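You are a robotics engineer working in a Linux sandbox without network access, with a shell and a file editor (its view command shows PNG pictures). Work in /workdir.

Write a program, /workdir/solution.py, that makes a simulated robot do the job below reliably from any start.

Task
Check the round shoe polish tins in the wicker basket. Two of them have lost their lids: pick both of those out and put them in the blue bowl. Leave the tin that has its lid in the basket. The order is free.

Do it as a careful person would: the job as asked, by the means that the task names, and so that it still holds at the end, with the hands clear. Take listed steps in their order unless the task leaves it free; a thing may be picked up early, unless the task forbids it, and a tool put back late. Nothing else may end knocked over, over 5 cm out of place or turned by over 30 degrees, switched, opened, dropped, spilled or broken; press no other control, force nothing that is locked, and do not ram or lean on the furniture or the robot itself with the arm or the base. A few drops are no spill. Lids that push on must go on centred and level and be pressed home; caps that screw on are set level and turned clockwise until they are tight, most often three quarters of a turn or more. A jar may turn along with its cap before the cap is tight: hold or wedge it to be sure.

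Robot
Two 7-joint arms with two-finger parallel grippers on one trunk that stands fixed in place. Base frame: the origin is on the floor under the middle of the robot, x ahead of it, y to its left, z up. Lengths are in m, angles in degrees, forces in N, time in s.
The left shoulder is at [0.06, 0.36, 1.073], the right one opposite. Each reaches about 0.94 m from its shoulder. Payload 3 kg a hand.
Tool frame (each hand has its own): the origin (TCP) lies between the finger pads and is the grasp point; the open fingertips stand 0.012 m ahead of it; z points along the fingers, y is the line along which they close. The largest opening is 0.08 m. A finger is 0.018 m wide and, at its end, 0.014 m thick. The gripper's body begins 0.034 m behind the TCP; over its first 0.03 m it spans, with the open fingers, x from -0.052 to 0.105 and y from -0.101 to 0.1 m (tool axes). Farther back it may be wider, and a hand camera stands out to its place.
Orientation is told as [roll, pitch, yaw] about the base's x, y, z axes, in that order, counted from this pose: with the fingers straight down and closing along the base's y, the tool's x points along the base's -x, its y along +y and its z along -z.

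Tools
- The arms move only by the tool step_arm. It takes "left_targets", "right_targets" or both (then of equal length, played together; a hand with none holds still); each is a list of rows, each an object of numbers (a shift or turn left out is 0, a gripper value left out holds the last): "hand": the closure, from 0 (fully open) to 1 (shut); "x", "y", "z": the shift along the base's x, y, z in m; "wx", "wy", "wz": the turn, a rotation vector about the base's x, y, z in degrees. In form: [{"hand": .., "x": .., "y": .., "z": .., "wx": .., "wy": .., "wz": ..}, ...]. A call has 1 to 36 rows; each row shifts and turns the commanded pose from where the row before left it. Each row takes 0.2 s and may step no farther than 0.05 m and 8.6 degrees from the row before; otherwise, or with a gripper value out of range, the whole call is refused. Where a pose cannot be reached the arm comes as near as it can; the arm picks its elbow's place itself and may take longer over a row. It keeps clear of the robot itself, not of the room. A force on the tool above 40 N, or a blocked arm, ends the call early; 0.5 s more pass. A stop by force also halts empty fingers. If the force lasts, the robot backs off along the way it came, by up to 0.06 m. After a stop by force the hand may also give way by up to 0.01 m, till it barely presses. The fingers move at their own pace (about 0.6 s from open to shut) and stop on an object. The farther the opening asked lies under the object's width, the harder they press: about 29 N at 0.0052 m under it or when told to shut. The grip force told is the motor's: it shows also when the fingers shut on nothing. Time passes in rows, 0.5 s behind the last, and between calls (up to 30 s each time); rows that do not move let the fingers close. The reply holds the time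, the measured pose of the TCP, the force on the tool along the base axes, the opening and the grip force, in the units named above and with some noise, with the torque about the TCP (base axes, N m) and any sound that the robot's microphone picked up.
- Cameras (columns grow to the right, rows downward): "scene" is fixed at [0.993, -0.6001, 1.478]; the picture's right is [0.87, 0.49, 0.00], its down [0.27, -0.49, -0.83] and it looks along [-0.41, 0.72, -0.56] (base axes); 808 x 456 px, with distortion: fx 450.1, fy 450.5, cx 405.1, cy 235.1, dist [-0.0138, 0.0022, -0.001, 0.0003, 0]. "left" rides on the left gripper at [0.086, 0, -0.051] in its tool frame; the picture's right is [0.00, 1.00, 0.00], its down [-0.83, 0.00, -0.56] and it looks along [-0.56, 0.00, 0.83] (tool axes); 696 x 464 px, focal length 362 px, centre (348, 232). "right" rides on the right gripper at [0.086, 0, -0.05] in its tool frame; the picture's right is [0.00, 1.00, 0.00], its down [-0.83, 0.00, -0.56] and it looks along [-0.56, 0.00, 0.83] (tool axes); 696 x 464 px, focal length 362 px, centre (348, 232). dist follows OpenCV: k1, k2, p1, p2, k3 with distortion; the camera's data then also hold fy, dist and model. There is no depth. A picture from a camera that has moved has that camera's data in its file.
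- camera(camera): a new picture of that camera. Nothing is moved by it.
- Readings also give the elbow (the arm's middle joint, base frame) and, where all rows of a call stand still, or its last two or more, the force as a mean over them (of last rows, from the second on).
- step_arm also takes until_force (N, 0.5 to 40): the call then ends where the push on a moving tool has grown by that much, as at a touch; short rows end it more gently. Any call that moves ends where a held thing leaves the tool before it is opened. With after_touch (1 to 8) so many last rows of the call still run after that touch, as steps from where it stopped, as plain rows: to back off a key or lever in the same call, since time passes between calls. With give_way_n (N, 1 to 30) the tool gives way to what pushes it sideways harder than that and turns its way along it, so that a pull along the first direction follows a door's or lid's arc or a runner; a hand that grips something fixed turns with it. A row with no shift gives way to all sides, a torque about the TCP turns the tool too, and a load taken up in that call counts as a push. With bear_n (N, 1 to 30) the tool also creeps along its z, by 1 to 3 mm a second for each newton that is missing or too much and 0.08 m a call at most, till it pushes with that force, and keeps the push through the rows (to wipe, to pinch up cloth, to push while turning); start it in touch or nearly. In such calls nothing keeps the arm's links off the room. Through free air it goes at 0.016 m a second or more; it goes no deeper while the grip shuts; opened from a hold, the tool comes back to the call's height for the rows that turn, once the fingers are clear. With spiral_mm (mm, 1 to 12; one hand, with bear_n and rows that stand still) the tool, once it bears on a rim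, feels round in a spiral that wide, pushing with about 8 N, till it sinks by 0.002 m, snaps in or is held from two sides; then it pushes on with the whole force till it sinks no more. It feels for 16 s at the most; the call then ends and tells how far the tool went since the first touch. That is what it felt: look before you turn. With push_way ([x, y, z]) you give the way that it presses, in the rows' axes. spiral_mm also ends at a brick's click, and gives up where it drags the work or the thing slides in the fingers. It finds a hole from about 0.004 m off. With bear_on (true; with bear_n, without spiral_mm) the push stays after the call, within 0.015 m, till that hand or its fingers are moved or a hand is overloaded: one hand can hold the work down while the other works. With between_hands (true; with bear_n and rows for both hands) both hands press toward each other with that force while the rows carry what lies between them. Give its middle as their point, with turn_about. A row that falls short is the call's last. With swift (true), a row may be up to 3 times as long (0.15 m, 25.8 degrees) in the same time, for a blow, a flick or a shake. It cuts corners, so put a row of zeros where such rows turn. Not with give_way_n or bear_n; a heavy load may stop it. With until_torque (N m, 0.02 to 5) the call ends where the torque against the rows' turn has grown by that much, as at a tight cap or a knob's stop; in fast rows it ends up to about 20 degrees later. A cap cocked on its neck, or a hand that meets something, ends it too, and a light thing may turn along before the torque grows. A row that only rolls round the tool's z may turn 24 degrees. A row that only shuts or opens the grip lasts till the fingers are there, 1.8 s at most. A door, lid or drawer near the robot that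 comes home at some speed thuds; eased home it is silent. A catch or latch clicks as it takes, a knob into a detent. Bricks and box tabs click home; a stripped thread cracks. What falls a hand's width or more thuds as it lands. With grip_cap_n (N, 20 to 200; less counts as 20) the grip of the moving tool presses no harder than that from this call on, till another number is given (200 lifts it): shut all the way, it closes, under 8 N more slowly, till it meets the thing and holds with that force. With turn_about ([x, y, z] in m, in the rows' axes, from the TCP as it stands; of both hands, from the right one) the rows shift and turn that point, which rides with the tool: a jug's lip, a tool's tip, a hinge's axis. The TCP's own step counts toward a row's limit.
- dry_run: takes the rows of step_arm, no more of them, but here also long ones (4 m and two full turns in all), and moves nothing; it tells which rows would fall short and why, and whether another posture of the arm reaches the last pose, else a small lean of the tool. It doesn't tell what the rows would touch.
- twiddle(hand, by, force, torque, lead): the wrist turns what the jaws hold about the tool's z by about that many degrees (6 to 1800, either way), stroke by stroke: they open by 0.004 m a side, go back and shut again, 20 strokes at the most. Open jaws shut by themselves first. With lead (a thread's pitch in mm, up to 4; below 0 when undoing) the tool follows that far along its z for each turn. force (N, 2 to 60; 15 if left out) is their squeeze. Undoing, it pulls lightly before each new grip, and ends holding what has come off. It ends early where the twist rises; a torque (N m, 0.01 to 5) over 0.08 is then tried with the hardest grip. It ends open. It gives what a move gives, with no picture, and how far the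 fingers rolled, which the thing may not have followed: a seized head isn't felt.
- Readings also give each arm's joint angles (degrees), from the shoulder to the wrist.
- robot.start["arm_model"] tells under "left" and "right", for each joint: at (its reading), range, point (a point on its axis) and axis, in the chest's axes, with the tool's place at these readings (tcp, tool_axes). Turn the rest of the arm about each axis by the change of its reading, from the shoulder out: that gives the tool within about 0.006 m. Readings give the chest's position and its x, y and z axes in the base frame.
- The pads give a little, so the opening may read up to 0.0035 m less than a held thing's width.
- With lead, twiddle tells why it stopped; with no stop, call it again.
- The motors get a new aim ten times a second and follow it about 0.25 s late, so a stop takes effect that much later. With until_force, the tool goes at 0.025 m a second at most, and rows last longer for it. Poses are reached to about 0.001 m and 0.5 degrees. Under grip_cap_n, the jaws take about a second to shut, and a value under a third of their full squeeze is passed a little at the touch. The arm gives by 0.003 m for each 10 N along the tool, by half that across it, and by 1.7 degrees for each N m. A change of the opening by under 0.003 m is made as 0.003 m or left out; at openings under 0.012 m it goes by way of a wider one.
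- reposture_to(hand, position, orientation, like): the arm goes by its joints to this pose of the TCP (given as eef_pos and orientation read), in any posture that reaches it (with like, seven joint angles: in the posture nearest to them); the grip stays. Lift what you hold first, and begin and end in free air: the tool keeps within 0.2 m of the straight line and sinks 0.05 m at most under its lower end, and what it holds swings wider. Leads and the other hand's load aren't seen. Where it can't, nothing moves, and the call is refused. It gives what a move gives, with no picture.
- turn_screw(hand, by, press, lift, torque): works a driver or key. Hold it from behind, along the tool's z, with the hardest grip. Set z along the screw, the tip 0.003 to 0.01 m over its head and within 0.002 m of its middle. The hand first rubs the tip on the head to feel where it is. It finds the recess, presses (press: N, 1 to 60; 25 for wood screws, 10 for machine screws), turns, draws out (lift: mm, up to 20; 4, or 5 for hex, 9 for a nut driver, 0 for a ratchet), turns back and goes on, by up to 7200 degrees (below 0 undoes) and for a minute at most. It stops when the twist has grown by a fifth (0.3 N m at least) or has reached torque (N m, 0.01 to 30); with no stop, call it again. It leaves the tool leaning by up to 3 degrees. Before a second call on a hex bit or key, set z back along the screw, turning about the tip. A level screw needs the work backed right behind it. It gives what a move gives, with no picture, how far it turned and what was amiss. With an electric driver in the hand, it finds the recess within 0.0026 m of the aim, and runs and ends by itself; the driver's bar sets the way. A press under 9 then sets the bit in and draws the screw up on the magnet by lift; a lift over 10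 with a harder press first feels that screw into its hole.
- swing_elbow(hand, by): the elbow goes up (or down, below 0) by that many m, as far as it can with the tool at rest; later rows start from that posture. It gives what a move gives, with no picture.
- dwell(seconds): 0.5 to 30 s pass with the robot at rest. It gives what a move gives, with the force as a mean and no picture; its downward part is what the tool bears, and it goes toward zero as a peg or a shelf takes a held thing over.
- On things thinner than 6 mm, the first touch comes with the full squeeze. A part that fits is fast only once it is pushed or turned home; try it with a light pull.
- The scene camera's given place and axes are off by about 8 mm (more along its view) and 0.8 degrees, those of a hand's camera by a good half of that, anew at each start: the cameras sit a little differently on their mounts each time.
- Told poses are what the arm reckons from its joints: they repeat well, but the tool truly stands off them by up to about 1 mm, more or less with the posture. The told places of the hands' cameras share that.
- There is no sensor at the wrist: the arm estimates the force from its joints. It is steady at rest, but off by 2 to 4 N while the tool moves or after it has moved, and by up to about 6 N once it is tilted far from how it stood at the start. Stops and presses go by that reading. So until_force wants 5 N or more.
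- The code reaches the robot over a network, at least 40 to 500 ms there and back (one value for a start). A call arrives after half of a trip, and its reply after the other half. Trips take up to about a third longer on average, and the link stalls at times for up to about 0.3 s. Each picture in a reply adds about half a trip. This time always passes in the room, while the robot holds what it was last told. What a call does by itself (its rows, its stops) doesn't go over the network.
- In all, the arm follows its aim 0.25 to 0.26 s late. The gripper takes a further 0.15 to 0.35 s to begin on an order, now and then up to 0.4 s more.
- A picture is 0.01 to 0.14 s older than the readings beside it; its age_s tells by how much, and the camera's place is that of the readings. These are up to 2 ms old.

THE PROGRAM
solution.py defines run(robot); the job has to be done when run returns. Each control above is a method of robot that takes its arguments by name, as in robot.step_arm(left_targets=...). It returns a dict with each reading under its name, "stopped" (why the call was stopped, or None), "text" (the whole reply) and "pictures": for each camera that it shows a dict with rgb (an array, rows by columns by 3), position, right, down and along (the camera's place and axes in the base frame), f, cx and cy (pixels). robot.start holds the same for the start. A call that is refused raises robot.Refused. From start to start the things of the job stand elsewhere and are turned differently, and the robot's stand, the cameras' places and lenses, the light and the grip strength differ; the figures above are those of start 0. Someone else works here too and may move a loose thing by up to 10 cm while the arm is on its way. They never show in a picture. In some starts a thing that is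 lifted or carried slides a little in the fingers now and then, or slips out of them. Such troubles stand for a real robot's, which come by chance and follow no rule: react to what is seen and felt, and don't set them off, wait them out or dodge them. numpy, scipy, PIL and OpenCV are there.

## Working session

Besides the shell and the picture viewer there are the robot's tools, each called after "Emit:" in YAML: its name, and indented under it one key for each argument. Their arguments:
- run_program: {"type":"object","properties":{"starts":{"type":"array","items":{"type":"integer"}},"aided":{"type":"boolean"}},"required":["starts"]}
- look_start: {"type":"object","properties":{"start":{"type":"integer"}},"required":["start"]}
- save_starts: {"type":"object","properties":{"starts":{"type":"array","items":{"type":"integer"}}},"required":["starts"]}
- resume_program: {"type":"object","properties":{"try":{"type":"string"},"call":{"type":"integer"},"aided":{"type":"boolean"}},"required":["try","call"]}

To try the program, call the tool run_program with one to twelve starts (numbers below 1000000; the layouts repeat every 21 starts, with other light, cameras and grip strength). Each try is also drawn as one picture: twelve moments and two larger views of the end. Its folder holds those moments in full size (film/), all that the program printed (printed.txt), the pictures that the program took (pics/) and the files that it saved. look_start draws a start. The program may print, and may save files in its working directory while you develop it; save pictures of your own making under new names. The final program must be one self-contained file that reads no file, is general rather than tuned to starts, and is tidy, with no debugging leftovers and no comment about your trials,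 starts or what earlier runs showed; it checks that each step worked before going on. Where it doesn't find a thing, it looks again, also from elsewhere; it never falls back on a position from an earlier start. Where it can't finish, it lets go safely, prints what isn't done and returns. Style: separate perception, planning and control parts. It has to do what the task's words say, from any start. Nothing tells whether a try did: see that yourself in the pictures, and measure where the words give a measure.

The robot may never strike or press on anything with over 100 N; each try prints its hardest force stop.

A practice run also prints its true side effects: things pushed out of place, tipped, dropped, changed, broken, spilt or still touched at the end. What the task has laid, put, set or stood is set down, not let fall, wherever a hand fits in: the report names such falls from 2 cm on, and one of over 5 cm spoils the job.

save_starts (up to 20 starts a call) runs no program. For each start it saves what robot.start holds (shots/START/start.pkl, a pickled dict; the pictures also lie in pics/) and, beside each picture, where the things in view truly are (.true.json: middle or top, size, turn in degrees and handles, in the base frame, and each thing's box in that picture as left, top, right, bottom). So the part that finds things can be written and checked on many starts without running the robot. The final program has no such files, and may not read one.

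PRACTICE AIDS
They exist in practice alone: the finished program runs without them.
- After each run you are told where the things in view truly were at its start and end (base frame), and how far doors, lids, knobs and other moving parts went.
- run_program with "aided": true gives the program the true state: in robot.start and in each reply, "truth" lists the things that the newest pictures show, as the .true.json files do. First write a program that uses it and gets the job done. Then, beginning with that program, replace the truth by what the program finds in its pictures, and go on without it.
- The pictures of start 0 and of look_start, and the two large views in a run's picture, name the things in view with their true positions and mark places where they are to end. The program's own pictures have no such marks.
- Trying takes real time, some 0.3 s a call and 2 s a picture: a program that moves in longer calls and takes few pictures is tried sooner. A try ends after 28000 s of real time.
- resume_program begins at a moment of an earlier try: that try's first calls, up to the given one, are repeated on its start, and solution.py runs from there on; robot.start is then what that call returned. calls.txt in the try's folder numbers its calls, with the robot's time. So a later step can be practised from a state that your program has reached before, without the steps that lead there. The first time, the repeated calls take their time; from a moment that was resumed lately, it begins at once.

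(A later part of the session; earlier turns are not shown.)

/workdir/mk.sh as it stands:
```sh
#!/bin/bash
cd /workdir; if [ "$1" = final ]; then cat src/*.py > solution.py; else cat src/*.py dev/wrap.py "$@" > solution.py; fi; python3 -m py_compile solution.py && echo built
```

```bash
cd /workdir && cat src/e_ctrl.py
```

```text
# ------------------------------------------------------------------------------------------------
# Control
# ------------------------------------------------------------------------------------------------

class Setback(Exception):
    """A step did not work; the job goes on from a new look."""


class Arms:
    """Moves, grips and pictures, with the latest readings."""

    def __init__(self, robot):
        self.robot = robot
        self.seats = {hand: find_camera_seat(robot.start["pictures"][hand]) for hand in SIDE}
        self.poses, self.openings, self.stopped = {}, {}, None
        self.note(robot.start)

    def note(self, reply):
        self.stopped = reply.get("stopped")
        for hand in SIDE:
            tilt = Rotation.from_euler("xyz", reply[hand + "_orientation"], degrees=True).as_matrix()
            self.poses[hand] = np.array(reply[hand + "_eef_pos"]), tilt @ STRAIGHT_DOWN
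            self.openings[hand] = reply[hand + "_grip_width"]

    def is_open(self, hand):
        return self.openings[hand] > FULL_OPENING - 0.001

    def look(self, hand):
        picture = self.robot.camera(camera=hand)["pictures"][hand]
        if self.seats[hand][1] < 0.75 and self.is_open(hand):
            self.seats[hand] = max(self.seats[hand], find_camera_seat(picture), key=lambda seat: seat[1])
        view = View(picture, self.seats[hand][0])
        self.poses[hand] = view.tcp, view.tool_axes
        return view

    def play(self, rows, **options):
        """Play each hand's list of rows. Returns whether they ran to their end."""
        count = max(map(len, rows.values()))
        rows = {hand + "_targets": own + [{"x": 0.0}] * (count - len(own)) for hand, own in rows.items()}
        for first in range(0, count, MAX_ROWS):
            try:
                self.note(self.robot.step_arm(**options, **{name: own[first:first + MAX_ROWS]
                                                            for name, own in rows.items()}))
            except self.robot.Refused as refusal:
                self.stopped = str(refusal)
            if self.stopped:
                return False
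        return True

    def move(self, paths, step=0.04, **options):
        """Take one or both hands through their lists of poses. Returns whether they got to the last ones."""
        rows = {hand: path_rows(hand, [self.poses[hand]] + path, step) for hand, path in paths.items()}
        return (self.play(rows, **options)
                and all(np.linalg.norm(self.poses[hand][0] - path[-1][0]) < 0.006 for hand, path in paths.items()))

    def shift(self, hand, vector, **options):
        position, axes = self.poses[hand]
        return self.move({hand: [(position + vector, axes)]}, **options)

    def draw_back(self, hand):
        """Move a hand away from the other one, against the way its fingers point."""
        position, axes = self.poses[hand]
        return self.move({hand: [within_reach(hand, position - FACE_APPROACH * axes[:, 2], axes)]})

    def set_opening(self, hand, opening, then_shift=np.zeros(3)):
        """Drive the fingers to that opening and make the shift without a pause. Returns the opening reached."""
        position, axes = self.poses[hand]
        if opening < FULL_OPENING or not self.is_open(hand):
            self.play({hand: [{"hand": 1 - opening / FULL_OPENING}]
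                       + path_rows(hand, [(position, axes), (position + then_shift, axes)], 0.009)})
        return self.openings[hand]


class Job:
    """The steps of the job, each of which checks that it worked."""

    def __init__(self, robot):
        self.arms, self.world = Arms(robot), World()
        self.start_pictures = robot.start["pictures"]
        self.held = dict.fromkeys(SIDE)    # a Hold for a tin held by its diameter, its face if held by its faces
        self.failures = []                 # grips that did not work
        self.blocked = 0                   # how often the held tin's way down in the bowl was barred
        self.left_at = None                # where a tin last left a hand outside the bowl

    # -- getting about

    @property
    def safe_height(self):
        return self.world.table + BOWL_HEIGHT + 0.035

    def ascent(self, hand, top=None):
        """Poses that take a hand up from between the things on the table, by default to above them all."""
        now, axes = self.arms.poses[hand]
        if self.world.table is None or now[2] > self.safe_height - 0.005:
            return []
        heights = [max(now[2], self.world.table + BASKET_HEIGHT + 0.03), top or self.safe_height]
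        return [within_reach(hand, at_height(now, height), axes) for height in heights]

    def route(self, hand, position, axes):
        """Poses that lead over everything on the table to that pose, or to one above it."""
        if self.world.table is not None:
            position = at_height(position, max(position[2], self.safe_height))
        return self.ascent(hand) + [within_reach(hand, position, axes)]

    def park(self, hand):
        return (np.linalg.norm(self.arms.poses[hand][0] - park_pose(hand)[0]) < 0.01
                or self.arms.move({hand: self.route(hand, *park_pose(hand))}))

    def travel(self, hand, position, axes):
        """Go to a pose in free air, with the other hand out of the way."""
        return self.park(other(hand)) and self.arms.move({hand: self.route(hand, position, axes)})

    def look_at(self, target, yaw=0.0, height=0.24, ahead=0.4):
        """A picture of a place on the table, by an empty hand that reaches it; None if there is none."""
        nearer = "left" if target[1] > 0.05 else "right"
        for hand in (nearer, other(nearer)):
            pose = view_pose(hand, target, height, yaw, ahead)
            if pose and not self.held[hand] and self.travel(hand, *pose):
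                return self.arms.look(hand)
        return None

    # -- looking for things

    def overviews(self, from_start=True):
        """Pictures from above of all that the arms reach, beginning with those taken at the start."""
        for hand in SIDE if from_start else ():
            yield View(self.start_pictures[hand], self.arms.seats[hand][0])
        for (y, yaw), hand in product(((0.2, 0.0), (0.45, 0.3), (0.05, -0.6), (0.3, 1.2)), SIDE):
            pose = np.array([0.56, y * SIDE[hand], 1.2]), attitude(yaw * SIDE[hand])
            if not self.held[hand] and self.travel(hand, *pose):
                yield self.arms.look(hand)

    def survey(self):
        """Find the bowl, the table's height and the basket."""
        world = self.world
        for view in self.overviews():
            if world.measure_table(view):
                close = self.look_at(world.bowl.rim, height=0.19, ahead=0.42)
                if close and world.measure_table(close):
                    break
        else:
            return False
        for view in self.overviews():
            tins = [tin.centre for tin in find_tins(view, world.table) if tin.face != "base"]
            close = tins and self.look_at(at_height(np.median(tins, 0), world.table), height=0.28)
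            if close:
                world.update(close)
                if world.basket:
                    return True
        return False

    def inspect_bowl(self):
        """See where the bowl stands and what lies in it."""
        self.world.in_bowl = []
        for yaw in (0.0, -0.9, 0.7):
            view = self.look_at(self.world.bowl.rim, yaw, height=0.19, ahead=0.3)
            if view:
                self.world.update(view)
                if self.world.in_bowl:
                    return

    def find_next_grip(self):
        """Look until a loose tin is known well enough to be gripped; None if the bowl holds all, or none is found."""
        world = self.world
        world.loose = []
        for number, (place, yaw) in enumerate(search_places(world, self.left_at)):
            view = self.look_at(place, yaw, height=0.25, ahead=0.45)
            if view:
                world.update(view)
            for turn_by in (0.9, -0.9, 1.7, -1.7):
                unsure = next((tin for tin in world.loose if tin.other_pose), None)
                view = unsure and self.look_at(unsure.centre, yaw + turn_by, height=0.19)
                if view:
                    world.update(view)
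            if number == 1 and not world.loose and world.bowl_count < OPEN_TINS:
                self.inspect_bowl()
            grip = plan_grip(world, self.failures)
            if grip or number >= 1 and not world.loose and world.bowl_count >= OPEN_TINS:
                return grip
        return None

    # -- handling a tin

    def check_hold(self, hand, arrived=True):
        """Raise a setback if the tin has left that hand or the last move was cut short."""
        arms = self.arms
        least = 0.05 if isinstance(self.held[hand], Hold) else 0.012
        if (arms.openings[hand] < least or not arrived) and arms.set_opening(hand, 0.0) < least:
            self.held[hand], self.left_at, self.world.tumbled = None, arms.poses[hand][0], True
            raise Setback(f"the tin slipped out of the {hand} hand")
        if not arrived:
            raise Setback("a hand was stopped on its way")

    def fail(self, grip, reason):
        self.failures.append(grip)
        raise Setback(reason)

    def confirm(self, grip):
        """The grip, set right by a new picture of its tin."""
        world, before, view = self.world, grip.tin, self.arms.look(grip.hand)
        tin = min(world.update(view), key=lambda tin: gap(tin.centre, before.centre), default=None)
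        face = circle(before.centre + TIN_HEIGHT / 2 * before.normal, before.normal, 0.03, 12)
        if tin and gap(tin.centre, before.centre) < 0.012 and not tin.other_pose:
            grip = replace(grip, tin=tin)
        elif before.is_level and world.in_sight(view, face).mean() > 0.5:
            self.fail(grip, "the tin is not where it was")
        itself = next((tin for tin in world.loose if gap(tin.centre, grip.tin.centre) < 0.02), None)
        if grip.clearance(world, itself) < -0.004:
            self.fail(grip, "there is no room for the fingers")
        return grip

    def come_above(self, grip):
        """Bring the open hand over a tin and look at it from there."""
        self.arms.set_opening(grip.hand, FULL_OPENING)
        if not self.travel(grip.hand, *grip.pose_at(self.safe_height)):
            self.fail(grip, "the hand did not get above the tin")
        return self.confirm(grip)

    def take(self, grip):
        """Close a hand on a tin, after a last look from close by."""
        arms, hand = self.arms, grip.hand
        close_by = grip.tin.centre[2] + grip.tin.half_height + FINGERTIP + 0.012
        if not arms.move({hand: [grip.pose_at(close_by)]}, step=0.01, until_force=7):
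            self.fail(grip, "the hand did not get near the tin")
        grip = self.confirm(grip)
        if not arms.move({hand: [grip.pose_at(close_by), (grip.position, grip.axes)]}, step=0.005, until_force=7):
            self.fail(grip, "the fingers met something on their way down")
        if not (0.067 if grip.lifts else 0.062) < arms.set_opening(hand, 0.0) < 0.075:
            self.fail(grip, "the fingers did not close on the tin's diameter")
        self.held[hand] = grip.hold
        self.world.loose = [tin for tin in self.world.loose if gap(tin.centre, grip.tin.centre) > 0.02]
        return grip

    def release(self, hand):
        self.held[hand], self.left_at = None, self.arms.poses[hand][0]
        self.arms.set_opening(hand, FULL_OPENING)

    def drag(self, grip):
        """Draw the gripped tin into the open; the next look tells whether it got there."""
        self.failures.append(grip)
        self.arms.shift(grip.hand, grip.shift, step=0.005, until_force=12)
        self.release(grip.hand)
        self.arms.shift(grip.hand, 0.05 * grip.way_out)

    def slide(self, grip):
        """Draw a tin into the open with a light push on its rim; the next look tells whether it got there."""
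        arms, hand = self.arms, grip.hand
        self.failures.append(grip)
        arms.set_opening(hand, grip.opening)
        arms.move({hand: [grip.pose_at(grip.position[2] - 0.008)]}, step=0.005, until_force=6)
        landed = arms.stopped and abs(arms.poses[hand][0][2] - grip.position[2]) < 0.006
        if landed:
            arms.shift(hand, grip.shift, step=0.004, bear_n=8, push_way=[0, 0, -1])
        self.left_at = arms.poses[hand][0]
        arms.shift(hand, 0.05 * grip.way_out)
        arms.set_opening(hand, FULL_OPENING)
        if not landed:
            raise Setback("the fingertips did not land on the tin")

    def set_down(self, hand):
        """Lay a tin that is held by its diameter on a free place that the right hand reaches."""
        arms, self.world.tumbled = self.arms, True
        rest = plan_rest(self.world, hand, self.held[hand], arms.poses[hand][0])
        if not rest:
            self.put_back(hand)
            return
        position, axes = rest
        above = at_height(position, self.world.table + BASKET_HEIGHT + 0.03), axes
        self.check_hold(hand, arms.move({hand: self.route(hand, position, axes) + [above]}))
        arms.move({hand: [rest]}, step=0.005, until_force=6)
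        self.release(hand)

    def put_back(self, hand):
        """Lower a tin that has no better place into the basket, till it touches, and let go of it."""
        position = at_height(self.world.basket.rim, self.safe_height + 0.05)
        self.travel(hand, position, attitude(heading(hand, position), -0.3))
        self.arms.shift(hand, (self.world.table + FINGERTIP - position[2]) * UP, step=0.005, until_force=6)
        self.release(hand)

    def offer(self):
        """Carry the right hand's tin to the handover, level for as long as the arm's reach allows."""
        offer = plan_offer(self.world, self.held["right"])
        if not offer:
            raise Setback("the hands cannot meet")
        from_basket = self.world.basket.beyond_wall(self.arms.poses["right"][0]) < 0
        path = self.ascent("right", offer[0][2] if from_basket else None)
        path += plan_carry(path[-1][0], offer, self.held["right"])
        self.check_hold("right", self.arms.move({"right": path}))

    def come_for_tin(self, distances, **options):
        """Move the left hand along its way to the offered tin. Returns whether it got there."""
        path = taking_path(*self.arms.poses["right"], self.held["right"], distances)
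        arrived = self.arms.move({"left": [within_reach("left", *pose) for pose in path]}, **options)
        self.check_hold("right")
        return arrived

    def hand_over(self):
        """The left hand takes the offered tin by its faces, after a look at how it sits in the right hand."""
        arms = self.arms
        for approach in ([FACE_APPROACH], [], []):
            arms.set_opening("left", FACE_OPENING)
            self.check_hold("right", self.come_for_tin(approach + [FACE_WAIT]))
            self.held["right"] = find_seat_in_hand(arms.look("right"), self.held["right"])
            if (self.come_for_tin([FACE_WAIT - 0.01, 0], step=0.005, until_force=7)
                    and 0.015 < arms.set_opening("left", 0.0) < 0.024):
                self.held["left"] = self.held["right"].face
                self.release("right")
                self.check_hold("left", arms.draw_back("right"))
                return
        raise Setback("the left hand did not close on the tin's faces")

    def hover_over_bowl(self):
        """Hold the left hand's tin over its place in the bowl, till a picture shows that the bowl stands there."""
        arms, world = self.arms, self.world
        high = world.bowl.rim[2] + FACE_GRIP + TIN_RADIUS + 0.023
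        now, now_axes = arms.poses["left"]
        path = [within_reach("left", at_height(now, high), now_axes)]
        for _ in range(4):
            rim = world.bowl.rim
            position, axes, _ = plan_stand(world, self.held["left"], self.blocked)
            path.append(within_reach("left", at_height(position, high), axes))
            self.check_hold("left", arms.move({"left": path, "right": self.route("right", *park_pose("right"))}))
            path = []
            if not world.update_bowl(arms.look("left")):
                if not any(map(world.update_bowl, self.overviews(from_start=False))):
                    break
                self.park("right")
            elif gap(rim, world.bowl.rim) < 0.006:
                return
        raise Setback("the bowl is not where it was")

    def lay_in_bowl(self):
        """Stand the left hand's tin on its edge in the bowl and tip it over onto its base."""
        arms, world = self.arms, self.world
        self.hover_over_bowl()
        position, axes, push = plan_stand(world, self.held["left"], self.blocked)
        clear = max(position[2] + 0.015, height_of_contents(world) + FACE_GRIP + TIN_RADIUS + 0.025)
        if arms.move({"left": [(at_height(position, z), axes) for z in (world.bowl.rim[2] + 0.07, clear)]}, step=0.02):
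            arms.move({"left": [(position, axes)]}, step=0.005, until_force=6)
        self.check_hold("left")
        if arms.poses["left"][0][2] > position[2] + 0.03:
            self.blocked += 1
            raise Setback("the tin met something high up in the bowl")
        self.held["left"], self.left_at, self.blocked = None, None, 0
        world.bowl_count += 1
        arms.set_opening("left", TIP_OPENING, then_shift=push + 0.003 * UP)
        arms.move({"left": self.ascent("left")})
        arms.set_opening("left", FULL_OPENING)
        self.inspect_bowl()

    def fetch(self, grip):
        """Bring one tin a step further: into the bowl, or to where it can be taken from."""
        grip = self.come_above(grip)
        if grip.purpose == "slide":
            self.slide(grip)
        elif grip.purpose == "drag":
            self.drag(self.take(grip))
        elif grip.purpose == "relay":
            if not plan_rest(self.world, grip.hand, grip.hold, grip.position):
                self.fail(grip, "there is no free place for the tin")
            self.set_down(self.take(grip).hand)
        else:
            self.take(grip)
            self.offer()
            self.hand_over()
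            self.lay_in_bowl()

    def free_hands(self):
        """After a setback: open the empty hands and draw them back from whatever they are near."""
        arms = self.arms
        for hand in SIDE:
            if self.held[hand]:
                continue
            position = arms.poses[hand][0]
            if np.linalg.norm(position - arms.poses[other(hand)][0]) < 0.12:
                arms.set_opening(hand, FACE_OPENING if hand == "left" else FULL_OPENING)
                arms.draw_back(hand)
            elif self.world.bowl.distance(position) < 0:
                arms.move({hand: self.ascent(hand)})
            arms.set_opening(hand, FULL_OPENING)

    def recover(self):
        self.free_hands()
        for hand in SIDE:
            if isinstance(self.held[hand], Hold):
                self.park(other(hand))
                self.set_down(hand)
            elif self.held[hand]:
                self.lay_in_bowl()

    def work(self):
        if not self.survey():
            print("The bowl and the basket with the tins were not both found.")
            return
        upset = False
        for _ in range(MAX_ROUNDS):
            try:
                if upset:
                    self.recover()
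                upset = False
                grip = self.find_next_grip()
                if not grip:
                    return
                self.fetch(grip)
            except Setback as setback:
                print(f"Trying again: {setback}.")
                upset = True
        self.free_hands()

    def finish(self):
        for hand in SIDE:
            if self.held[hand]:
                self.put_back(hand)
        for hand in SIDE:
            self.park(hand)
        missing = max(OPEN_TINS - self.world.bowl_count, len(self.world.loose))
        print(f"Not done: {missing} lidless tin(s) not in the bowl." if missing > 0
              else "Done: both lidless tins are in the bowl.")


def run(robot):
    job = Job(robot)
    job.work()
    job.finish()
```

```bash
cd /workdir && ./mk.sh && cat dev/wrap.py && cat dev/plans.sh
```

```text
built


# ---- development logging
import pickle as _pk, sys as _sys, time as _time, traceback as _tb
class _Spy:
    def __init__(s,robot):
        s.r=robot; s.start=robot.start; s.Refused=robot.Refused; s.log=[]; s.f=open('dev_out.txt','w'); s.n=0; s.st={k:v for k,v in s.start.items() if k not in('pictures','truth','text')}
    def who(s):
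        return '>'.join(f.name for f in _tb.extract_stack() if f.name in Job.__dict__ and f.name not in('work','fetch'))
    def tins(s,rep): return ' '.join(f"{t['centre']}/{t['tilt']}" for t in rep.get('truth') or [] if t['name'].startswith('brown') or t['name']=='drip bowl')
    def say(s,*a): print(*a,file=s.f,flush=True)
    def camera(s,camera):
        rep=s.r.camera(camera=camera); s.n+=1
        s.log.append(dict(cam=camera,tag=s.who().split('>')[-1],pic=rep['pictures'][camera],truth=rep.get('truth'),st=dict(s.st)))
        s.say(s.n,s.who(),'LOOK',camera,'#%d'%(len(s.log)-1),s.tins(rep)); return rep
    def step_arm(s,**k):
        rep=s.r.step_arm(**k); s.n+=1; s.st={k:v for k,v in rep.items() if k not in('pictures','truth','text')}
        for h in SIDE:
            if h+'_targets' in k:
                s.say(s.n,f"t{rep['clock']:.0f}",s.who(),h[0].upper(),len(k[h+'_targets']),np.round(rep[h+'_eef_pos'],4).tolist(),np.round(rep[h+'_orientation']).astype(int).tolist(),'w',rep[h+'_grip_width'],'F',np.round(rep[h+'_wrist_force']).astype(int).tolist(),(rep['stopped'] or '')[:70],*[l[:60] for l in rep['text'].split('\n') if 'thud' in l])
        return rep
_run=run
def run(robot):
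    global plan_grip
    spy=_Spy(robot); pg=plan_grip
    def plan_grip(w,f):
        g=pg(w,f); spy.say('   PLAN',[(t.face,np.round(t.centre,3).tolist(),round(np.degrees(t.tilt)),bool(t.other_pose)) for t in w.loose],'bowl',np.round(w.bowl.rim,4),[(np.round(t.centre,3).tolist(),round(np.degrees(t.tilt))) for t in w.in_bowl],'->',g and (g.hand,g.purpose,round(np.degrees(lean_and_yaw(g.hand,g.position,g.axes)[3])),round(np.degrees(np.arcsin(g.axes[2,0]))),g.offset,round(g.cost,1),g.shift)); return g
    try:
        if '_before' in globals(): _before(spy)
        _run(spy)
    finally:
        plan_grip=pg; _pk.dump(spy.log,open('log.pkl','wb'))
for r in "$@"; do echo == $r; grep -E "PLAN \[\(|DROP|stopped|thud" runs/$r/dev_out.txt | sed -E 's/np.float64//; s/bowl \[.*->/->/; s/, /,/g; s/the force on the tool.*/F/; s/the held thing left the tool.{0,14}/LEFT/; s/array//; s/,-?[0-9.]+e-[12][0-9]//' | uniq | cut -c1-175; done
```

Emit:
run_program:
  starts: [18,19,12,2,7,15]
  aided: true

```text
start 18: the program ran to its end; ended at 130 s after 63 calls; force stops 0; side effects: none; picture: runs/030_start18/film.png
truly, at the start (base frame, m): brown shoe polish tin middle [0.815, -0.173, 0.875], turned -90.0 degrees; drip bowl middle [0.799, 0.132, 0.915], turned -52.0 degrees; brown shoe polish tin middle [0.848, -0.248, 0.875], turned -90.0 degrees
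truly, at the end (base frame, m): brown shoe polish tin middle [0.796, 0.143, 0.874], turned 47.0 degrees; drip bowl middle [0.799, 0.132, 0.915], turned -51.0 degrees; brown shoe polish tin middle [0.803, 0.126, 0.894], turned 0.0 degrees; medicine cabinet middle code dial middle [0.497, -0.791, 1.24], turned to 0.0 degrees (shut 0.0, open 240.0); medicine cabinet right code dial middle [0.419, -0.791, 1.24], turned to 0.0 degrees (shut 0.0, open 60.0); medicine cabinet left code dial middle [0.575, -0.791, 1.24], turned to 0.0 degrees (shut 0.0, open 120.0); medicine cabinet door middle [0.501, -0.803, 1.385], turned to 0.0 degrees (shut 0.0, open 95.0)
truly, parts that move: medicine cabinet middle code dial turns from 0 (shut) to 240 (open) degrees: 0 at the start, 0 to 0 on the way, 0 at the end; medicine cabinet right code dial turns from 0 (shut) to 60 (open) degrees: 0 at the start, 0 to 0 on the way, 0 at the end; medicine cabinet left code dial turns from 0 (shut) to 120 (open) degrees: 0 at the start, 0 to 0 on the way, 0 at the end; medicine cabinet door turns from 0 (shut) to 95 (open) degrees: 0 at the start, 0 to 0 on the way, 0 at the end; battery tester spring contact slides from 0 (shut) to 2 (open) mm: -0 at the start, -0 to -0 on the way, -0 at the end; UV steriliser start button slides from 0 (shut) to 2 (open) mm: -0 at the start, -0 to -0 on the way, -0 at the end; battery charger switch turns from -7 (shut) to 7 (open) degrees: -7 at the start, -7 to -7 on the way, -7 at the end
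Done: both lidless tins are in the bowl.

start 19: the program ran to its end; ended at 157 s after 78 calls; force stops 0; side effects: none; picture: runs/030_start19/film.png
truly, at the start (base frame, m): brown shoe polish tin middle [0.637, -0.045, 0.875], turned -90.0 degrees; drip bowl middle [0.68, 0.152, 0.915], turned 171.0 degrees; brown shoe polish tin middle [0.67, -0.12, 0.875], turned -90.0 degrees; make-up brush middle [0.819, 0.17, 0.872], turned -2.0 degrees; toothbrush middle [0.862, 0.17, 0.873], turned -90.0 degrees; tap aerator middle [0.827, 0.35, 0.872], turned -90.0 degrees; cleaning tray middle [0.867, 0.25, 0.867], turned -90.0 degrees; black shoe polish tin lid middle [0.614, -0.178, 0.883], turned -90.0 degrees; shower rose middle [0.892, 0.295, 0.872], turned -90.0 degrees; black shoe polish tin middle [0.614, -0.178, 0.875], turned -90.0 degrees; gold ring middle [0.827, 0.4, 0.868], turned -90.0 degrees; comb middle [0.912, 0.165, 0.867], turned -90.0 degrees
truly, at the end (base frame, m): brown shoe polish tin middle [0.672, 0.129, 0.894], turned -32.0 degrees; drip bowl middle [0.68, 0.152, 0.915], turned 171.0 degrees; brown shoe polish tin middle [0.671, 0.138, 0.874], turned -32.0 degrees; black shoe polish tin lid middle [0.614, -0.178, 0.883], turned -90.0 degrees; black shoe polish tin middle [0.614, -0.178, 0.875], turned -90.0 degrees
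truly, parts that move: battery tester spring contact slides from 0 (shut) to 2 (open) mm: -0 at the start, -0 to -0 on the way, -0 at the end
Trying again: the tin is not where it was.
Done: both lidless tins are in the bowl.

start 12: the program ran to its end; ended at 132 s after 63 calls; force stops 0; side effects: none; picture: runs/030_start12/film.png
truly, at the start (base frame, m): brown shoe polish tin middle [0.747, -0.095, 0.875], turned -90.0 degrees; drip bowl middle [0.733, 0.118, 0.915], turned -91.0 degrees; brown shoe polish tin middle [0.78, -0.17, 0.875], turned -90.0 degrees; black shoe polish tin lid middle [0.724, -0.228, 0.883], turned -90.0 degrees; black shoe polish tin middle [0.724, -0.228, 0.875], turned -90.0 degrees; welcome basket middle [0.762, -0.15, 0.882], turned -90.0 degrees
truly, at the end (base frame, m): brown shoe polish tin middle [0.726, 0.119, 0.894], turned -55.0 degrees; drip bowl middle [0.733, 0.118, 0.915], turned -91.0 degrees; brown shoe polish tin middle [0.719, 0.112, 0.874], turned 36.0 degrees; black shoe polish tin lid middle [0.724, -0.228, 0.883], turned -90.0 degrees; black shoe polish tin middle [0.724, -0.228, 0.875], turned -90.0 degrees
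truly, parts that move: UV steriliser start button slides from 0 (shut) to 2 (open) mm: -0 at the start, -0 to -0 on the way, -0 at the end; battery tester spring contact slides from 0 (shut) to 2 (open) mm: -0 at the start, -0 to -0 on the way, -0 at the end; battery charger switch turns from -7 (shut) to 7 (open) degrees: -7 at the start, -7 to -7 on the way, -7 at the end
Done: both lidless tins are in the bowl.

start 2: the program ran to its end; ended at 123 s after 63 calls; force stops 0; side effects: none; picture: runs/030_start2/film.png
truly, at the start (base frame, m): brown shoe polish tin middle [0.688, -0.045, 0.875], turned -90.0 degrees; drip bowl middle [0.703, 0.18, 0.915], turned -90.0 degrees; brown shoe polish tin middle [0.721, -0.12, 0.875], turned -90.0 degrees; black shoe polish tin lid middle [0.665, -0.178, 0.883], turned -90.0 degrees; black shoe polish tin middle [0.665, -0.178, 0.875], turned -90.0 degrees; welcome basket middle [0.703, -0.1, 0.882], turned -90.0 degrees
truly, at the end (base frame, m): brown shoe polish tin middle [0.704, 0.183, 0.874], turned 40.0 degrees; drip bowl middle [0.703, 0.18, 0.915], turned -90.0 degrees; brown shoe polish tin middle [0.708, 0.188, 0.894], turned -29.0 degrees; black shoe polish tin lid middle [0.665, -0.178, 0.883], turned -90.0 degrees; black shoe polish tin middle [0.665, -0.178, 0.875], turned -90.0 degrees
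truly, parts that move: battery tester spring contact slides from 0 (shut) to 2 (open) mm: -0 at the start, -0 to -0 on the way, -0 at the end
Done: both lidless tins are in the bowl.

start 7: the program ran to its end; ended at 146 s after 80 calls; force stops 0; side effects: none; picture: runs/030_start7/film.png
truly, at the start (base frame, m): brown shoe polish tin middle [0.645, -0.145, 0.875], turned -90.0 degrees; drip bowl middle [0.665, 0.192, 0.915], turned 79.0 degrees; brown shoe polish tin middle [0.678, -0.22, 0.875], turned -90.0 degrees; make-up brush middle [0.827, 0.07, 0.872], turned -2.0 degrees; tap aerator middle [0.835, 0.25, 0.872], turned -90.0 degrees; cleaning tray middle [0.875, 0.15, 0.867], turned -90.0 degrees; toothbrush middle [0.87, 0.07, 0.873], turned -90.0 degrees; gold ring middle [0.835, 0.3, 0.868], turned -90.0 degrees; black shoe polish tin lid middle [0.622, -0.278, 0.883], turned -90.0 degrees; shower rose middle [0.9, 0.195, 0.872], turned -90.0 degrees; black shoe polish tin middle [0.622, -0.278, 0.875], turned -90.0 degrees; comb middle [0.92, 0.065, 0.867], turned -90.0 degrees; bangle middle [0.905, 0.28, 0.868], turned -90.0 degrees; welcome basket middle [0.66, -0.2, 0.882], turned -90.0 degrees
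truly, at the end (base frame, m): brown shoe polish tin middle [0.667, 0.187, 0.874], turned 44.0 degrees; drip bowl middle [0.665, 0.192, 0.915], turned 79.0 degrees; brown shoe polish tin middle [0.671, 0.186, 0.894], turned -56.0 degrees; black shoe polish tin lid middle [0.622, -0.278, 0.883], turned -90.0 degrees; black shoe polish tin middle [0.622, -0.278, 0.875], turned -90.0 degrees; welcome basket middle [0.66, -0.2, 0.882], turned -90.0 degrees
Trying again: the tin slipped out of the right hand.
Trying again: the tin is not where it was.
Done: both lidless tins are in the bowl.

start 15: the program ran to its end; ended at 127 s after 64 calls; force stops 0; side effects: none; picture: runs/030_start15/film.png
truly, at the start (base frame, m): brown shoe polish tin middle [0.715, -0.045, 0.875], turned -90.0 degrees; drip bowl middle [0.723, 0.263, 0.915], turned 70.0 degrees; brown shoe polish tin middle [0.748, -0.12, 0.875], turned -90.0 degrees
truly, at the end (base frame, m): brown shoe polish tin middle [0.724, 0.257, 0.894], turned 38.0 degrees; drip bowl middle [0.723, 0.263, 0.915], turned 70.0 degrees; brown shoe polish tin middle [0.723, 0.261, 0.874], turned 10.0 degrees; medicine cabinet door middle [0.451, -0.703, 1.385], turned to 0.0 degrees (shut 0.0, open 95.0); black shoe polish tin lid middle [0.692, -0.178, 0.883], turned -90.0 degrees; black shoe polish tin middle [0.692, -0.178, 0.875], turned -90.0 degrees
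truly, parts that move: medicine cabinet door turns from 0 (shut) to 95 (open) degrees: 0 at the start, 0 to 0 on the way, 0 at the end; battery charger switch turns from -7 (shut) to 7 (open) degrees: -7 at the start, -7 to -7 on the way, -7 at the end; ultrasonic cleaner start button slides from 0 (shut) to 2 (open) mm: -0 at the start, -0 to -0 on the way, -0 at the end
Done: both lidless tins are in the bowl.
```

View /workdir/runs/030_start12/film.png

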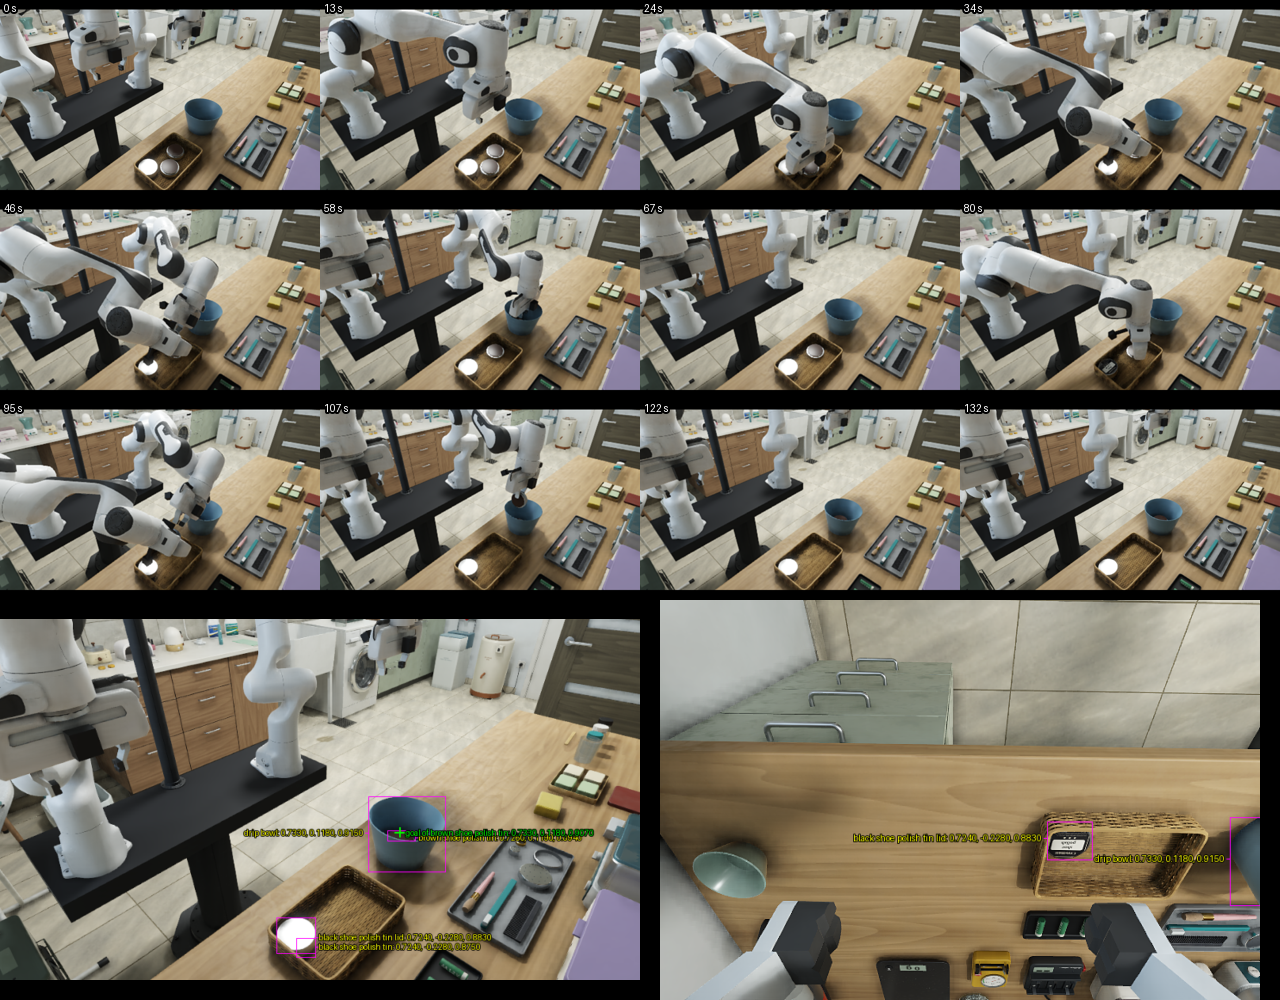

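```bash
cd /workdir && bash dev/plans.sh 030_start18 030_start19 030_start12 030_start2 030_start7 030_start15; cat runs/030_start12/printed.txt | tail -5; grep -E "offer|hand_over" runs/030_start12/dev_out.txt | cut -c1-170 | head -14
```

```text
== 030_start18
   PLAN [('polish',[0.815,-0.174,0.873],0,False),('polish',[0.848,-0.25,0.873],0,False)] -> ('right','offer',-45,0,0,(0.3),None)
   PLAN [('polish',[0.848,-0.25,0.874],0,False)] -> ('right','offer',8,0,0,(0.0),None)
== 030_start19
   PLAN [('polish',[0.67,-0.121,0.874],0,False),('polish',[0.637,-0.045,0.875],0,False)] -> ('right','offer',-45,0,0,(0.4),None)
   PLAN [('polish',[0.67,-0.121,0.875],0,False),('polish',[0.665,-0.033,0.874],0,False)] -> ('right','offer',38,0,0,(0.1),None)
   PLAN [('polish',[0.665,-0.033,0.874],0,False)] -> ('right','slide',60,0,0,(5.2),([-1.30375091e-02,-3.24811231e-02]))
44 t92 slide R 24 [0.6655,-0.0323,0.8964] [0,0,60] w 0.05 F [0,1,1] stopped in row 24 (right hand): F
   PLAN [('polish',[0.652,-0.063,0.875],0,False)] -> ('right','offer',30,0,0,(0.0),None)
== 030_start12
   PLAN [('polish',[0.747,-0.094,0.873],0,False),('polish',[0.78,-0.17,0.874],0,False)] -> ('right','offer',-8,0,-0.006,(1.0),None)
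   PLAN [('polish',[0.747,-0.094,0.873],0,False)] -> ('right','offer',45,0,0,(0.1),None)
== 030_start2
   PLAN [('polish',[0.722,-0.121,0.875],0,False),('polish',[0.689,-0.045,0.875],0,False)] -> ('right','offer',-45,0,0,(0.4),None)
   PLAN [('polish',[0.722,-0.121,0.875],0,False)] -> ('right','offer',22,0,0,(0.0),None)
== 030_start7
   PLAN [('polish',[0.68,-0.219,0.875],0,False),('polish',[0.646,-0.143,0.875],0,False)] -> ('right','offer',-45,0,0,(0.3),None)
   PLAN [('polish',[0.679,-0.219,0.876],0,False)] -> ('right','offer',15,0,0,(0.0),None)
41 t78 offer R 19 [0.673,-0.2112,0.9672] [0,0,40] w 0.0204 F [0,0,-2] stopped in row 7 (right hand): LEFT
   PLAN [('polish',[0.686,-0.225,0.875],0,False)] -> ('right','offer',15,0,0,(0.0),None)
   PLAN [('polish',[0.657,-0.14,0.876],0,False)] -> ('right','offer',60,0,0,(0.2),None)
== 030_start15
   PLAN [('polish',[0.749,-0.12,0.875],0,False),('polish',[0.716,-0.044,0.875],0,False)] -> ('right','offer',-8,0,-0.006,(1.0),None)
   PLAN [('polish',[0.716,-0.045,0.874],0,False)] -> ('right','offer',-45,0,-0.006,(1.3),None)
52 t103 lay_in_bowl L 4 [0.7237,0.2409,0.9498] [-8,0,0] w 0.0196 F [0,0,0] stopped in row 4 (left hand): F
Done: both lidless tins are in the bowl.
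   PLAN [('polish', [0.747, -0.094, 0.873], 0, False), ('polish', [0.78, -0.17, 0.874], 0, False)] bowl [0.7338 0.1173 0.9705] [] -> ('right', 'offer', -8, 0, -0.006, np.
15 t34 offer R 23 [0.756, -0.1416, 0.9964] [0, -45, 90] w 0.07 F [2, 0, 1] 
16 t36 hand_over L 1 [0.4783, 0.4002, 1.2042] [0, 0, 0] w 0.0388 F [0, -1, -1] 
17 t40 hand_over>come_for_tin L 15 [0.7549, -0.0961, 1.0383] [-45, 0, 0] w 0.0388 F [2, -1, -4] 
18 hand_over LOOK right #5 [0.747, -0.095, 0.875]/0 [0.733, 0.118, 0.915]/0 [0.756, -0.144, 0.99]/45
19 t43 hand_over>come_for_tin L 8 [0.7557, -0.1224, 1.0104] [-44, 0, 0] w 0.0388 F [2, 1, -3] 
20 t45 hand_over L 1 [0.7558, -0.1222, 1.0108] [-44, 0, 0] w 0.0196 F [2, 1, -2] 
21 t46 hand_over>release R 1 [0.7562, -0.1413, 0.9968] [0, -45, 90] w 0.08 F [3, -2, 2] 
22 t47 hand_over R 2 [0.7556, -0.1986, 1.0528] [0, -45, 90] w 0.08 F [1, -1, 2] 
   PLAN [('polish', [0.747, -0.094, 0.873], 0, False)] bowl [0.7331 0.117  0.9705] [([-0.013, -0.004, -0.099], 0)] -> ('right', 'offer', 45, 0, 0, np.float64(0.1), None)
41 t89 offer R 16 [0.7556, -0.1441, 0.9974] [0, -45, 90] w 0.0708 F [0, -1, 1] 
42 t91 hand_over L 1 [0.4794, 0.4, 1.2039] [0, 0, 0] w 0.038 F [-1, -2, 0] 
43 t95 hand_over>come_for_tin L 15 [0.7561, -0.0959, 1.04] [-45, 0, -1] w 0.038 F [-1, 0, -4] 
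44 hand_over LOOK right #11 [0.757, -0.143, 0.993]/44 [0.733, 0.118, 0.915]/0 [0.719, 0.113, 0.874]/0
```

```bash
cd /workdir && cat dev/t_tins.py; ls runs; grep -h -A8 '"shower rose"' -r start0/pics/*.true.json shots/7/pics/*.true.json 2>/dev/null | head -30
```

```text
import sys,time; sys.path.insert(0,'dev')
from data import *
exec(open('src/a_head.py').read()+open('src/b_perc.py').read())
FACE_RADIUS={k:v[0] for k,v in DISCS.items() if k!='bowl'}
def draw(v,rgb,tins,txt=''):
    im=rgb.copy()
    for t in tins:
        for p in v.project(circle(t.centre+t.normal*0.01,t.normal,FACE_RADIUS[t.face],40)): cv2.circle(im,tuple(np.round(p).astype(int)),2,{'polish':(0,255,0),'base':(255,0,0),'lid':(0,128,255)}[t.face],-1)
    cv2.putText(im,txt,(5,22),0,0.7,(255,255,0),2); return im
def items(pat):
  for n,L in logs(pat):
    seats={}
    for e in L:
        h=e['cam']
        if h!='scene' and h not in seats and e['st'].get(h+'_grip_width',0.08)>0.079: seats[h]=find_camera_seat(e['pic'])
    for i,e in enumerate(L):
        if e['cam'] in seats: yield n,i,e,View(e['pic'],seats[e['cam']][0]),seats[e['cam']]
if __name__=='__main__':
  rows=[];miss=[];false=[];t0=time.time();cnt=0
  for n,i,e,v,seat in items(sys.argv[1]):
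    tins=find_tins(v,0.86); cnt+=1
    T=[t for t in e['truth'] or [] if t['name'].endswith('polish tin')]; used=set()
    for t in T:
        c=np.array(t['centre']); kind='lid' if t['name'].startswith('black') else 'polish' if t['tilt']<90 else 'base'
        m=[x for x in tins if np.linalg.norm(x.centre-c)<0.022]
        px=v.project(circle(c+[0,0,.01],UP,0.036)); vis=v.shows(px).all() and not ((px[:,1]>335)&(abs(px[:,0]-348)>135)).any()
        if m:
            x=m[0]; used.add(id(x)); rows.append((n,i,e['tag'],kind,x.face,t['tilt'],np.degrees(x.tilt),None if x.other_pose is None else np.degrees(np.arccos(x.other_pose[1][2])),x.score,(x.centre-c),v.tool_axes,np.linalg.norm(c-v.origin),e['cam']))
        elif vis and e['tag'] not in('held','offer','pre','pre2','at','taken','in','down','open') and c[2]<0.91: miss.append((kind,draw(v,e['pic']['rgb'],tins,f"{n} {i} miss {kind} {t['tilt']}")))
    for x in tins:
        if id(x) not in used and 0.84<x.centre[2]<0.94: false.append(draw(v,e['pic']['rgb'],[x],f"{n} {i} false {np.round(x.centre,2)} {x.score:.2f}"))
  print('pics',cnt,'s/pic',(time.time()-t0)/cnt,'hits',len(rows),'miss',{k:sum(m[0]==k for m in miss) for k in FACE_RADIUS},'false',len(false))
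  for k in FACE_RADIUS:
    for lo,hi in [(0,0.14),(0.14,0.22),(0.22,0.3),(0.3,1)]:
        R=[r for r in rows if r[3]==k and r[5] in(0,180) and lo<r[11]<hi and r[7] is None]
        if R: E=np.array([r[9]@r[10] for r in R])*1e3; print(k,lo,len(R),'tool err med',np.round(np.median(E,0),2),'sd',np.round(E.std(0),2),'max',np.round(abs(E).max(0),1),'score',np.round(np.percentile([r[8] for r in R],[5,50]),2))
  print('wrong face',[(r[0],r[1],r[3],r[4]) for r in rows if r[3]!=r[4]])
  print('flat as tilted',[(r[0],r[1],r[3],round(r[6])) for r in rows if r[5] in(0,180) and r[7] is not None])
  print('tilted',[(r[5],round(r[6]),r[7] and round(r[7]),round(1e3*np.linalg.norm(r[9]))) for r in rows if 3<r[5]<177][:60])
  pickle.dump((rows,miss,false),open('/tmp/res.pkl','wb'))
002_start0
003_start0
004_start21
004_start42
005_start30
005_start51
005_start72
005_start9
006_start114
006_start51
006_start9
006_start93
007_start135
007_start156
007_start177
007_start30
007_start9
007_start93
008_start0
008_start156
009_start1
009_start10
009_start12
009_start2
009_start3
009_start4
009_start5
009_start6
009_start7
009_start8
010_start0
010_start9
011_start0
011_start9
012_start0
012_start13
012_start14
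012_start15
012_start18
012_start9
013_start9
014_start1
014_start11
014_start15
014_start16
014_start17
014_start19
014_start2
014_start9
015_start1
016_start1
016_start10
016_start135
016_start16
016_start21
016_start30
016_start42
016_start93
017_start21
018_start11
019_start0
019_start1
019_start18
019_start7
020_start1
020_start10
020_start135
020_start16
020_start21
020_start30
020_start42
020_start93
021_start30
022_start30
023_start12
023_start18
023_start2
023_start3
023_start5
023_start7
024_start3
025_start2
026_start7
027_start12
028_start25
028_start27
028_start29
028_start32
028_start34
028_start36
028_start38
028_start40
029_start22
029_start26
029_start28
029_start31
029_start35
029_start39
029_start55
029_start61
030_start12
030_start15
030_start18
030_start19
030_start2
030_start7
{"time_s": 0.0, "things": [{"name": "brown shoe polish tin", "centre": [0.645, -0.145, 0.875], "size": [0.072, 0.072, 0.02], "yaw": -90.0, "tilt": 0, "foot_top_z": [0.865, 0.885], "box": [0, 54, 88, 134]}, {"name": "drip bowl", "centre": [0.665, 0.192, 0.915], "size": [0.17, 0.17, 0.111], "yaw": 79.0, "tilt": 0, "foot_top_z": [0.86, 0.971], "box": [291, 30, 510, 241]}, {"name": "brown shoe polish tin", "centre": [0.678, -0.22, 0.875], "size": [0.072, 0.072, 0.02], "yaw": -90.0, "tilt": 0, "foot_top_z": [0.865, 0.885], "box": [0, 101, 30, 164]}, {"name": "make-up brush", "centre": [0.827, 0.07, 0.872], "size": [0.019, 0.019, 0.15], "yaw": -2.0, "tilt": 89, "foot_top_z": [0.859, 0.885], "box": [223, 239, 342, 254]}, {"name": "tap aerator", "centre": [0.835, 0.25, 0.872], "size": [0.024, 0.024, 0.016], "yaw": -90.0, "tilt": 0, "foot_top_z": [0.864, 0.88], "box": [415, 240, 435, 262]}, {"name": "cleaning tray", "centre": [0.875, 0.15, 0.867], "size": [0.36, 0.15, 0.014], "yaw": -90.0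, "tilt": 0, "foot_top_z": [0.86, 0.874], "box": [200, 224, 492, 316]}, {"name": "toothbrush", "centre": [0.87, 0.07, 0.873], "size": [0.17, 0.013, 0.018], "yaw": -90.0, "tilt": 0, "foot_top_z": [0.864, 0.882], "box": [222, 265, 350, 280]}, {"name": "gold ring", "centre": [0.835, 0.3, 0.868], "size": [0.024, 0.024, 0.008], "yaw": -90.0, "tilt": 0, "foot_top_z": [0.864, 0.872], "box": [453, 240, 473, 258]}, {"name": "black shoe polish tin lid", "centre": [0.622, -0.278, 0.883], "size": [0.072, 0.072, 0.008], "yaw": -90.0, "tilt": 0, "foot_top_z": [0.879, 0.888]}, {"name": "shower rose", "centre": [0.9, 0.195, 0.872], "size": [0.068, 0.068, 0.016], "yaw": -90.0, "tilt": 0, "foot_top_z": [0.864, 0.88], "box": [354, 267, 404, 310]}, {"name": "black shoe polish tin", "centre": [0.622, -0.278, 0.875], "size": [0.072, 0.072, 0.02], "yaw": -90.0, "tilt": 0, "foot_top_z": [0.865, 0.885]}, {"name": "comb", "centre": [0.92, 0.065, 0.867], "size": [0.13, 0.033, 0.006], "yaw": -90.0, "tilt": 0, "foot_top_z": [0.864, 0.87], "box": [239, 288, 333, 307]}, {"name": "bangle", "centre": [0.905, 0.28, 0.868], "size": [0.064, 0.064, 0.008], "yaw": -90.0, "tilt": 0, "foot_top_z": [0.864, 0.872], "box": [416, 270, 463, 308]}, {"name": "welcome basket", "centre": [0.66, -0.2, 0.882], "size": [0.24, 0.16, 0.045], "yaw": -90.0, "tilt": 0, "foot_top_z": [0.86, 0.905], "box": [0, 17, 142, 197]}]}
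--
{"time_s": 0.0, "things": [{"name": "brown shoe polish tin", "centre": [0.645, -0.145, 0.875], "size": [0.072, 0.072, 0.02], "yaw": -90.0, "tilt": 0, "foot_top_z": [0.865, 0.885], "box": [441, 178, 496, 227]}, {"name": "drip bowl", "centre": [0.665, 0.192, 0.915], "size": [0.17, 0.17, 0.111], "yaw": 79.0, "tilt": 0, "foot_top_z": [0.86, 0.971], "box": [650, 178, 696, 300]}, {"name": "brown shoe polish tin", "centre": [0.678, -0.22, 0.875], "size": [0.072, 0.072, 0.02], "yaw": -90.0, "tilt": 0, "foot_top_z": [0.865, 0.885], "box": [387, 199, 438, 246]}, {"name": "make-up brush", "centre": [0.827, 0.07, 0.872], "size": [0.019, 0.019, 0.15], "yaw": -2.0, "tilt": 89, "foot_top_z": [0.859, 0.885], "box": [532, 292, 621, 303]}, {"name": "tap aerator", "centre": [0.835, 0.25, 0.872], "size": [0.024, 0.024, 0.016], "yaw": -90.0, "tilt": 0, "foot_top_z": [0.864, 0.88], "box": [671, 293, 693, 309]}, {"name": "cleaning tray", "centre": [0.875, 0.15, 0.867], "size": [0.36, 0.15, 0.014], "yaw": -90.0, "tilt": 0, "foot_top_z": [0.86, 0.874], "box": [499, 282, 696, 346]}, {"name": "toothbrush", "centre": [0.87, 0.07, 0.873], "size": [0.17, 0.013, 0.018], "yaw": -90.0, "tilt": 0, "foot_top_z": [0.864, 0.882], "box": [517, 310, 617, 321]}, {"name": "gold ring", "centre": [0.835, 0.3, 0.868], "size": [0.024, 0.024, 0.008], "yaw": -90.0, "tilt": 0, "foot_top_z": [0.864, 0.872]}, {"name": "black shoe polish tin lid", "centre": [0.622, -0.278, 0.883], "size": [0.072, 0.072, 0.008], "yaw": -90.0, "tilt": 0, "foot_top_z": [0.879, 0.888], "box": [347, 175, 401, 217]}, {"name": "shower rose", "centre": [0.9, 0.195, 0.872], "size": [0.068, 0.068, 0.016], "yaw": -90.0, "tilt": 0, "foot_top_z": [0.864, 0.88], "box": [609, 311, 656, 342]}, {"name": "black shoe polish tin", "centre": [0.622, -0.278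, 0.875], "size": [0.072, 0.072, 0.02], "yaw": -90.0, "tilt": 0, "foot_top_z": [0.865, 0.885]}, {"name": "comb", "centre": [0.92, 0.065, 0.867], "size": [0.13, 0.033, 0.006], "yaw": -90.0, "tilt": 0, "foot_top_z": [0.864, 0.87], "box": [516, 325, 593, 339]}, {"name": "bangle", "centre": [0.905, 0.28, 0.868], "size": [0.064, 0.064, 0.008], "yaw": -90.0, "tilt": 0, "foot_top_z": [0.864, 0.872], "box": [656, 313, 696, 340]}, {"name": "welcome basket", "centre": [0.66, -0.2, 0.882], "size": [0.24, 0.16, 0.045], "yaw": -90.0, "tilt": 0, "foot_top_z": [0.86, 0.905], "box": [342, 157, 533, 270]}]}
--
{"time_s": 0.0, "things": [{"name": "brown shoe polish tin", "centre": [0.645, -0.145, 0.875], "size": [0.072, 0.072, 0.02], "yaw": -90.0, "tilt": 0, "foot_top_z": [0.865, 0.885], "box": [403, 332, 440, 366]}, {"name": "drip bowl", "centre": [0.665, 0.192, 0.915], "size": [0.17, 0.17, 0.111], "yaw": 79.0, "tilt": 0, "foot_top_z": [0.86, 0.971], "box": [490, 202, 571, 284]}, {"name": "brown shoe polish tin", "centre": [0.678, -0.22, 0.875], "size": [0.072, 0.072, 0.02], "yaw": -90.0, "tilt": 0, "foot_top_z": [0.865, 0.885], "box": [390, 365, 428, 402]}, {"name": "make-up brush", "centre": [0.827, 0.07, 0.872], "size": [0.019, 0.019, 0.15], "yaw": -2.0, "tilt": 89, "foot_top_z": [0.859, 0.885], "box": [538, 309, 580, 355]}, {"name": "tap aerator", "centre": [0.835, 0.25, 0.872], "size": [0.024, 0.024, 0.016], "yaw": -90.0, "tilt": 0, "foot_top_z": [0.864, 0.88], "box": [600, 276, 613, 288]}, {"name": "cleaning tray", "centre": [0.875, 0.15, 0.867], "size": [0.36, 0.15, 0.014], "yaw": -90.0, "tilt": 0, "foot_top_z": [0.86, 0.874], "box": [523, 256, 672, 400]}, {"name": "toothbrush", "centre": [0.87, 0.07, 0.873], "size": [0.17, 0.013, 0.018], "yaw": -90.0, "tilt": 0, "foot_top_z": [0.864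, 0.882], "box": [554, 316, 602, 373]}, {"name": "gold ring", "centre": [0.835, 0.3, 0.868], "size": [0.024, 0.024, 0.008], "yaw": -90.0, "tilt": 0, "foot_top_z": [0.864, 0.872], "box": [611, 266, 623, 276]}, {"name": "black shoe polish tin lid", "centre": [0.622, -0.278, 0.883], "size": [0.072, 0.072, 0.008], "yaw": -90.0, "tilt": 0, "foot_top_z": [0.879, 0.888], "box": [346, 365, 385, 402]}, {"name": "shower rose", "centre": [0.9, 0.195, 0.872], "size": [0.068, 0.068, 0.016], "yaw": -90.0, "tilt": 0, "foot_top_z": [0.864, 0.88], "box": [605, 298, 640, 328]}, {"name": "black shoe polish tin", "centre": [0.622, -0.278, 0.875], "size": [0.072, 0.072, 0.02], "yaw": -90.0, "tilt": 0, "foot_top_z": [0.865, 0.885], "box": [367, 388, 385, 405]}, {"name": "comb", "centre": [0.92, 0.065, 0.867], "size": [0.13, 0.033, 0.006], "yaw": -90.0, "tilt": 0, "foot_top_z": [0.864, 0.87], "box": [577, 334, 624, 386]}, {"name": "bangle", "centre": [0.905, 0.28, 0.868], "size": [0.064, 0.064, 0.008], "yaw": -90.0, "tilt": 0, "foot_top_z": [0.864, 0.872], "box": [627, 280, 659, 304]}, {"name": "welcome basket", "centre": [0.66, -0.2, 0.882], "size": [0.24, 0.16, 0.045], "yaw": -90.0, "tilt": 0, "foot_top_z": [0.86, 0.905], "box": [337, 305, 479, 441]}]}
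```

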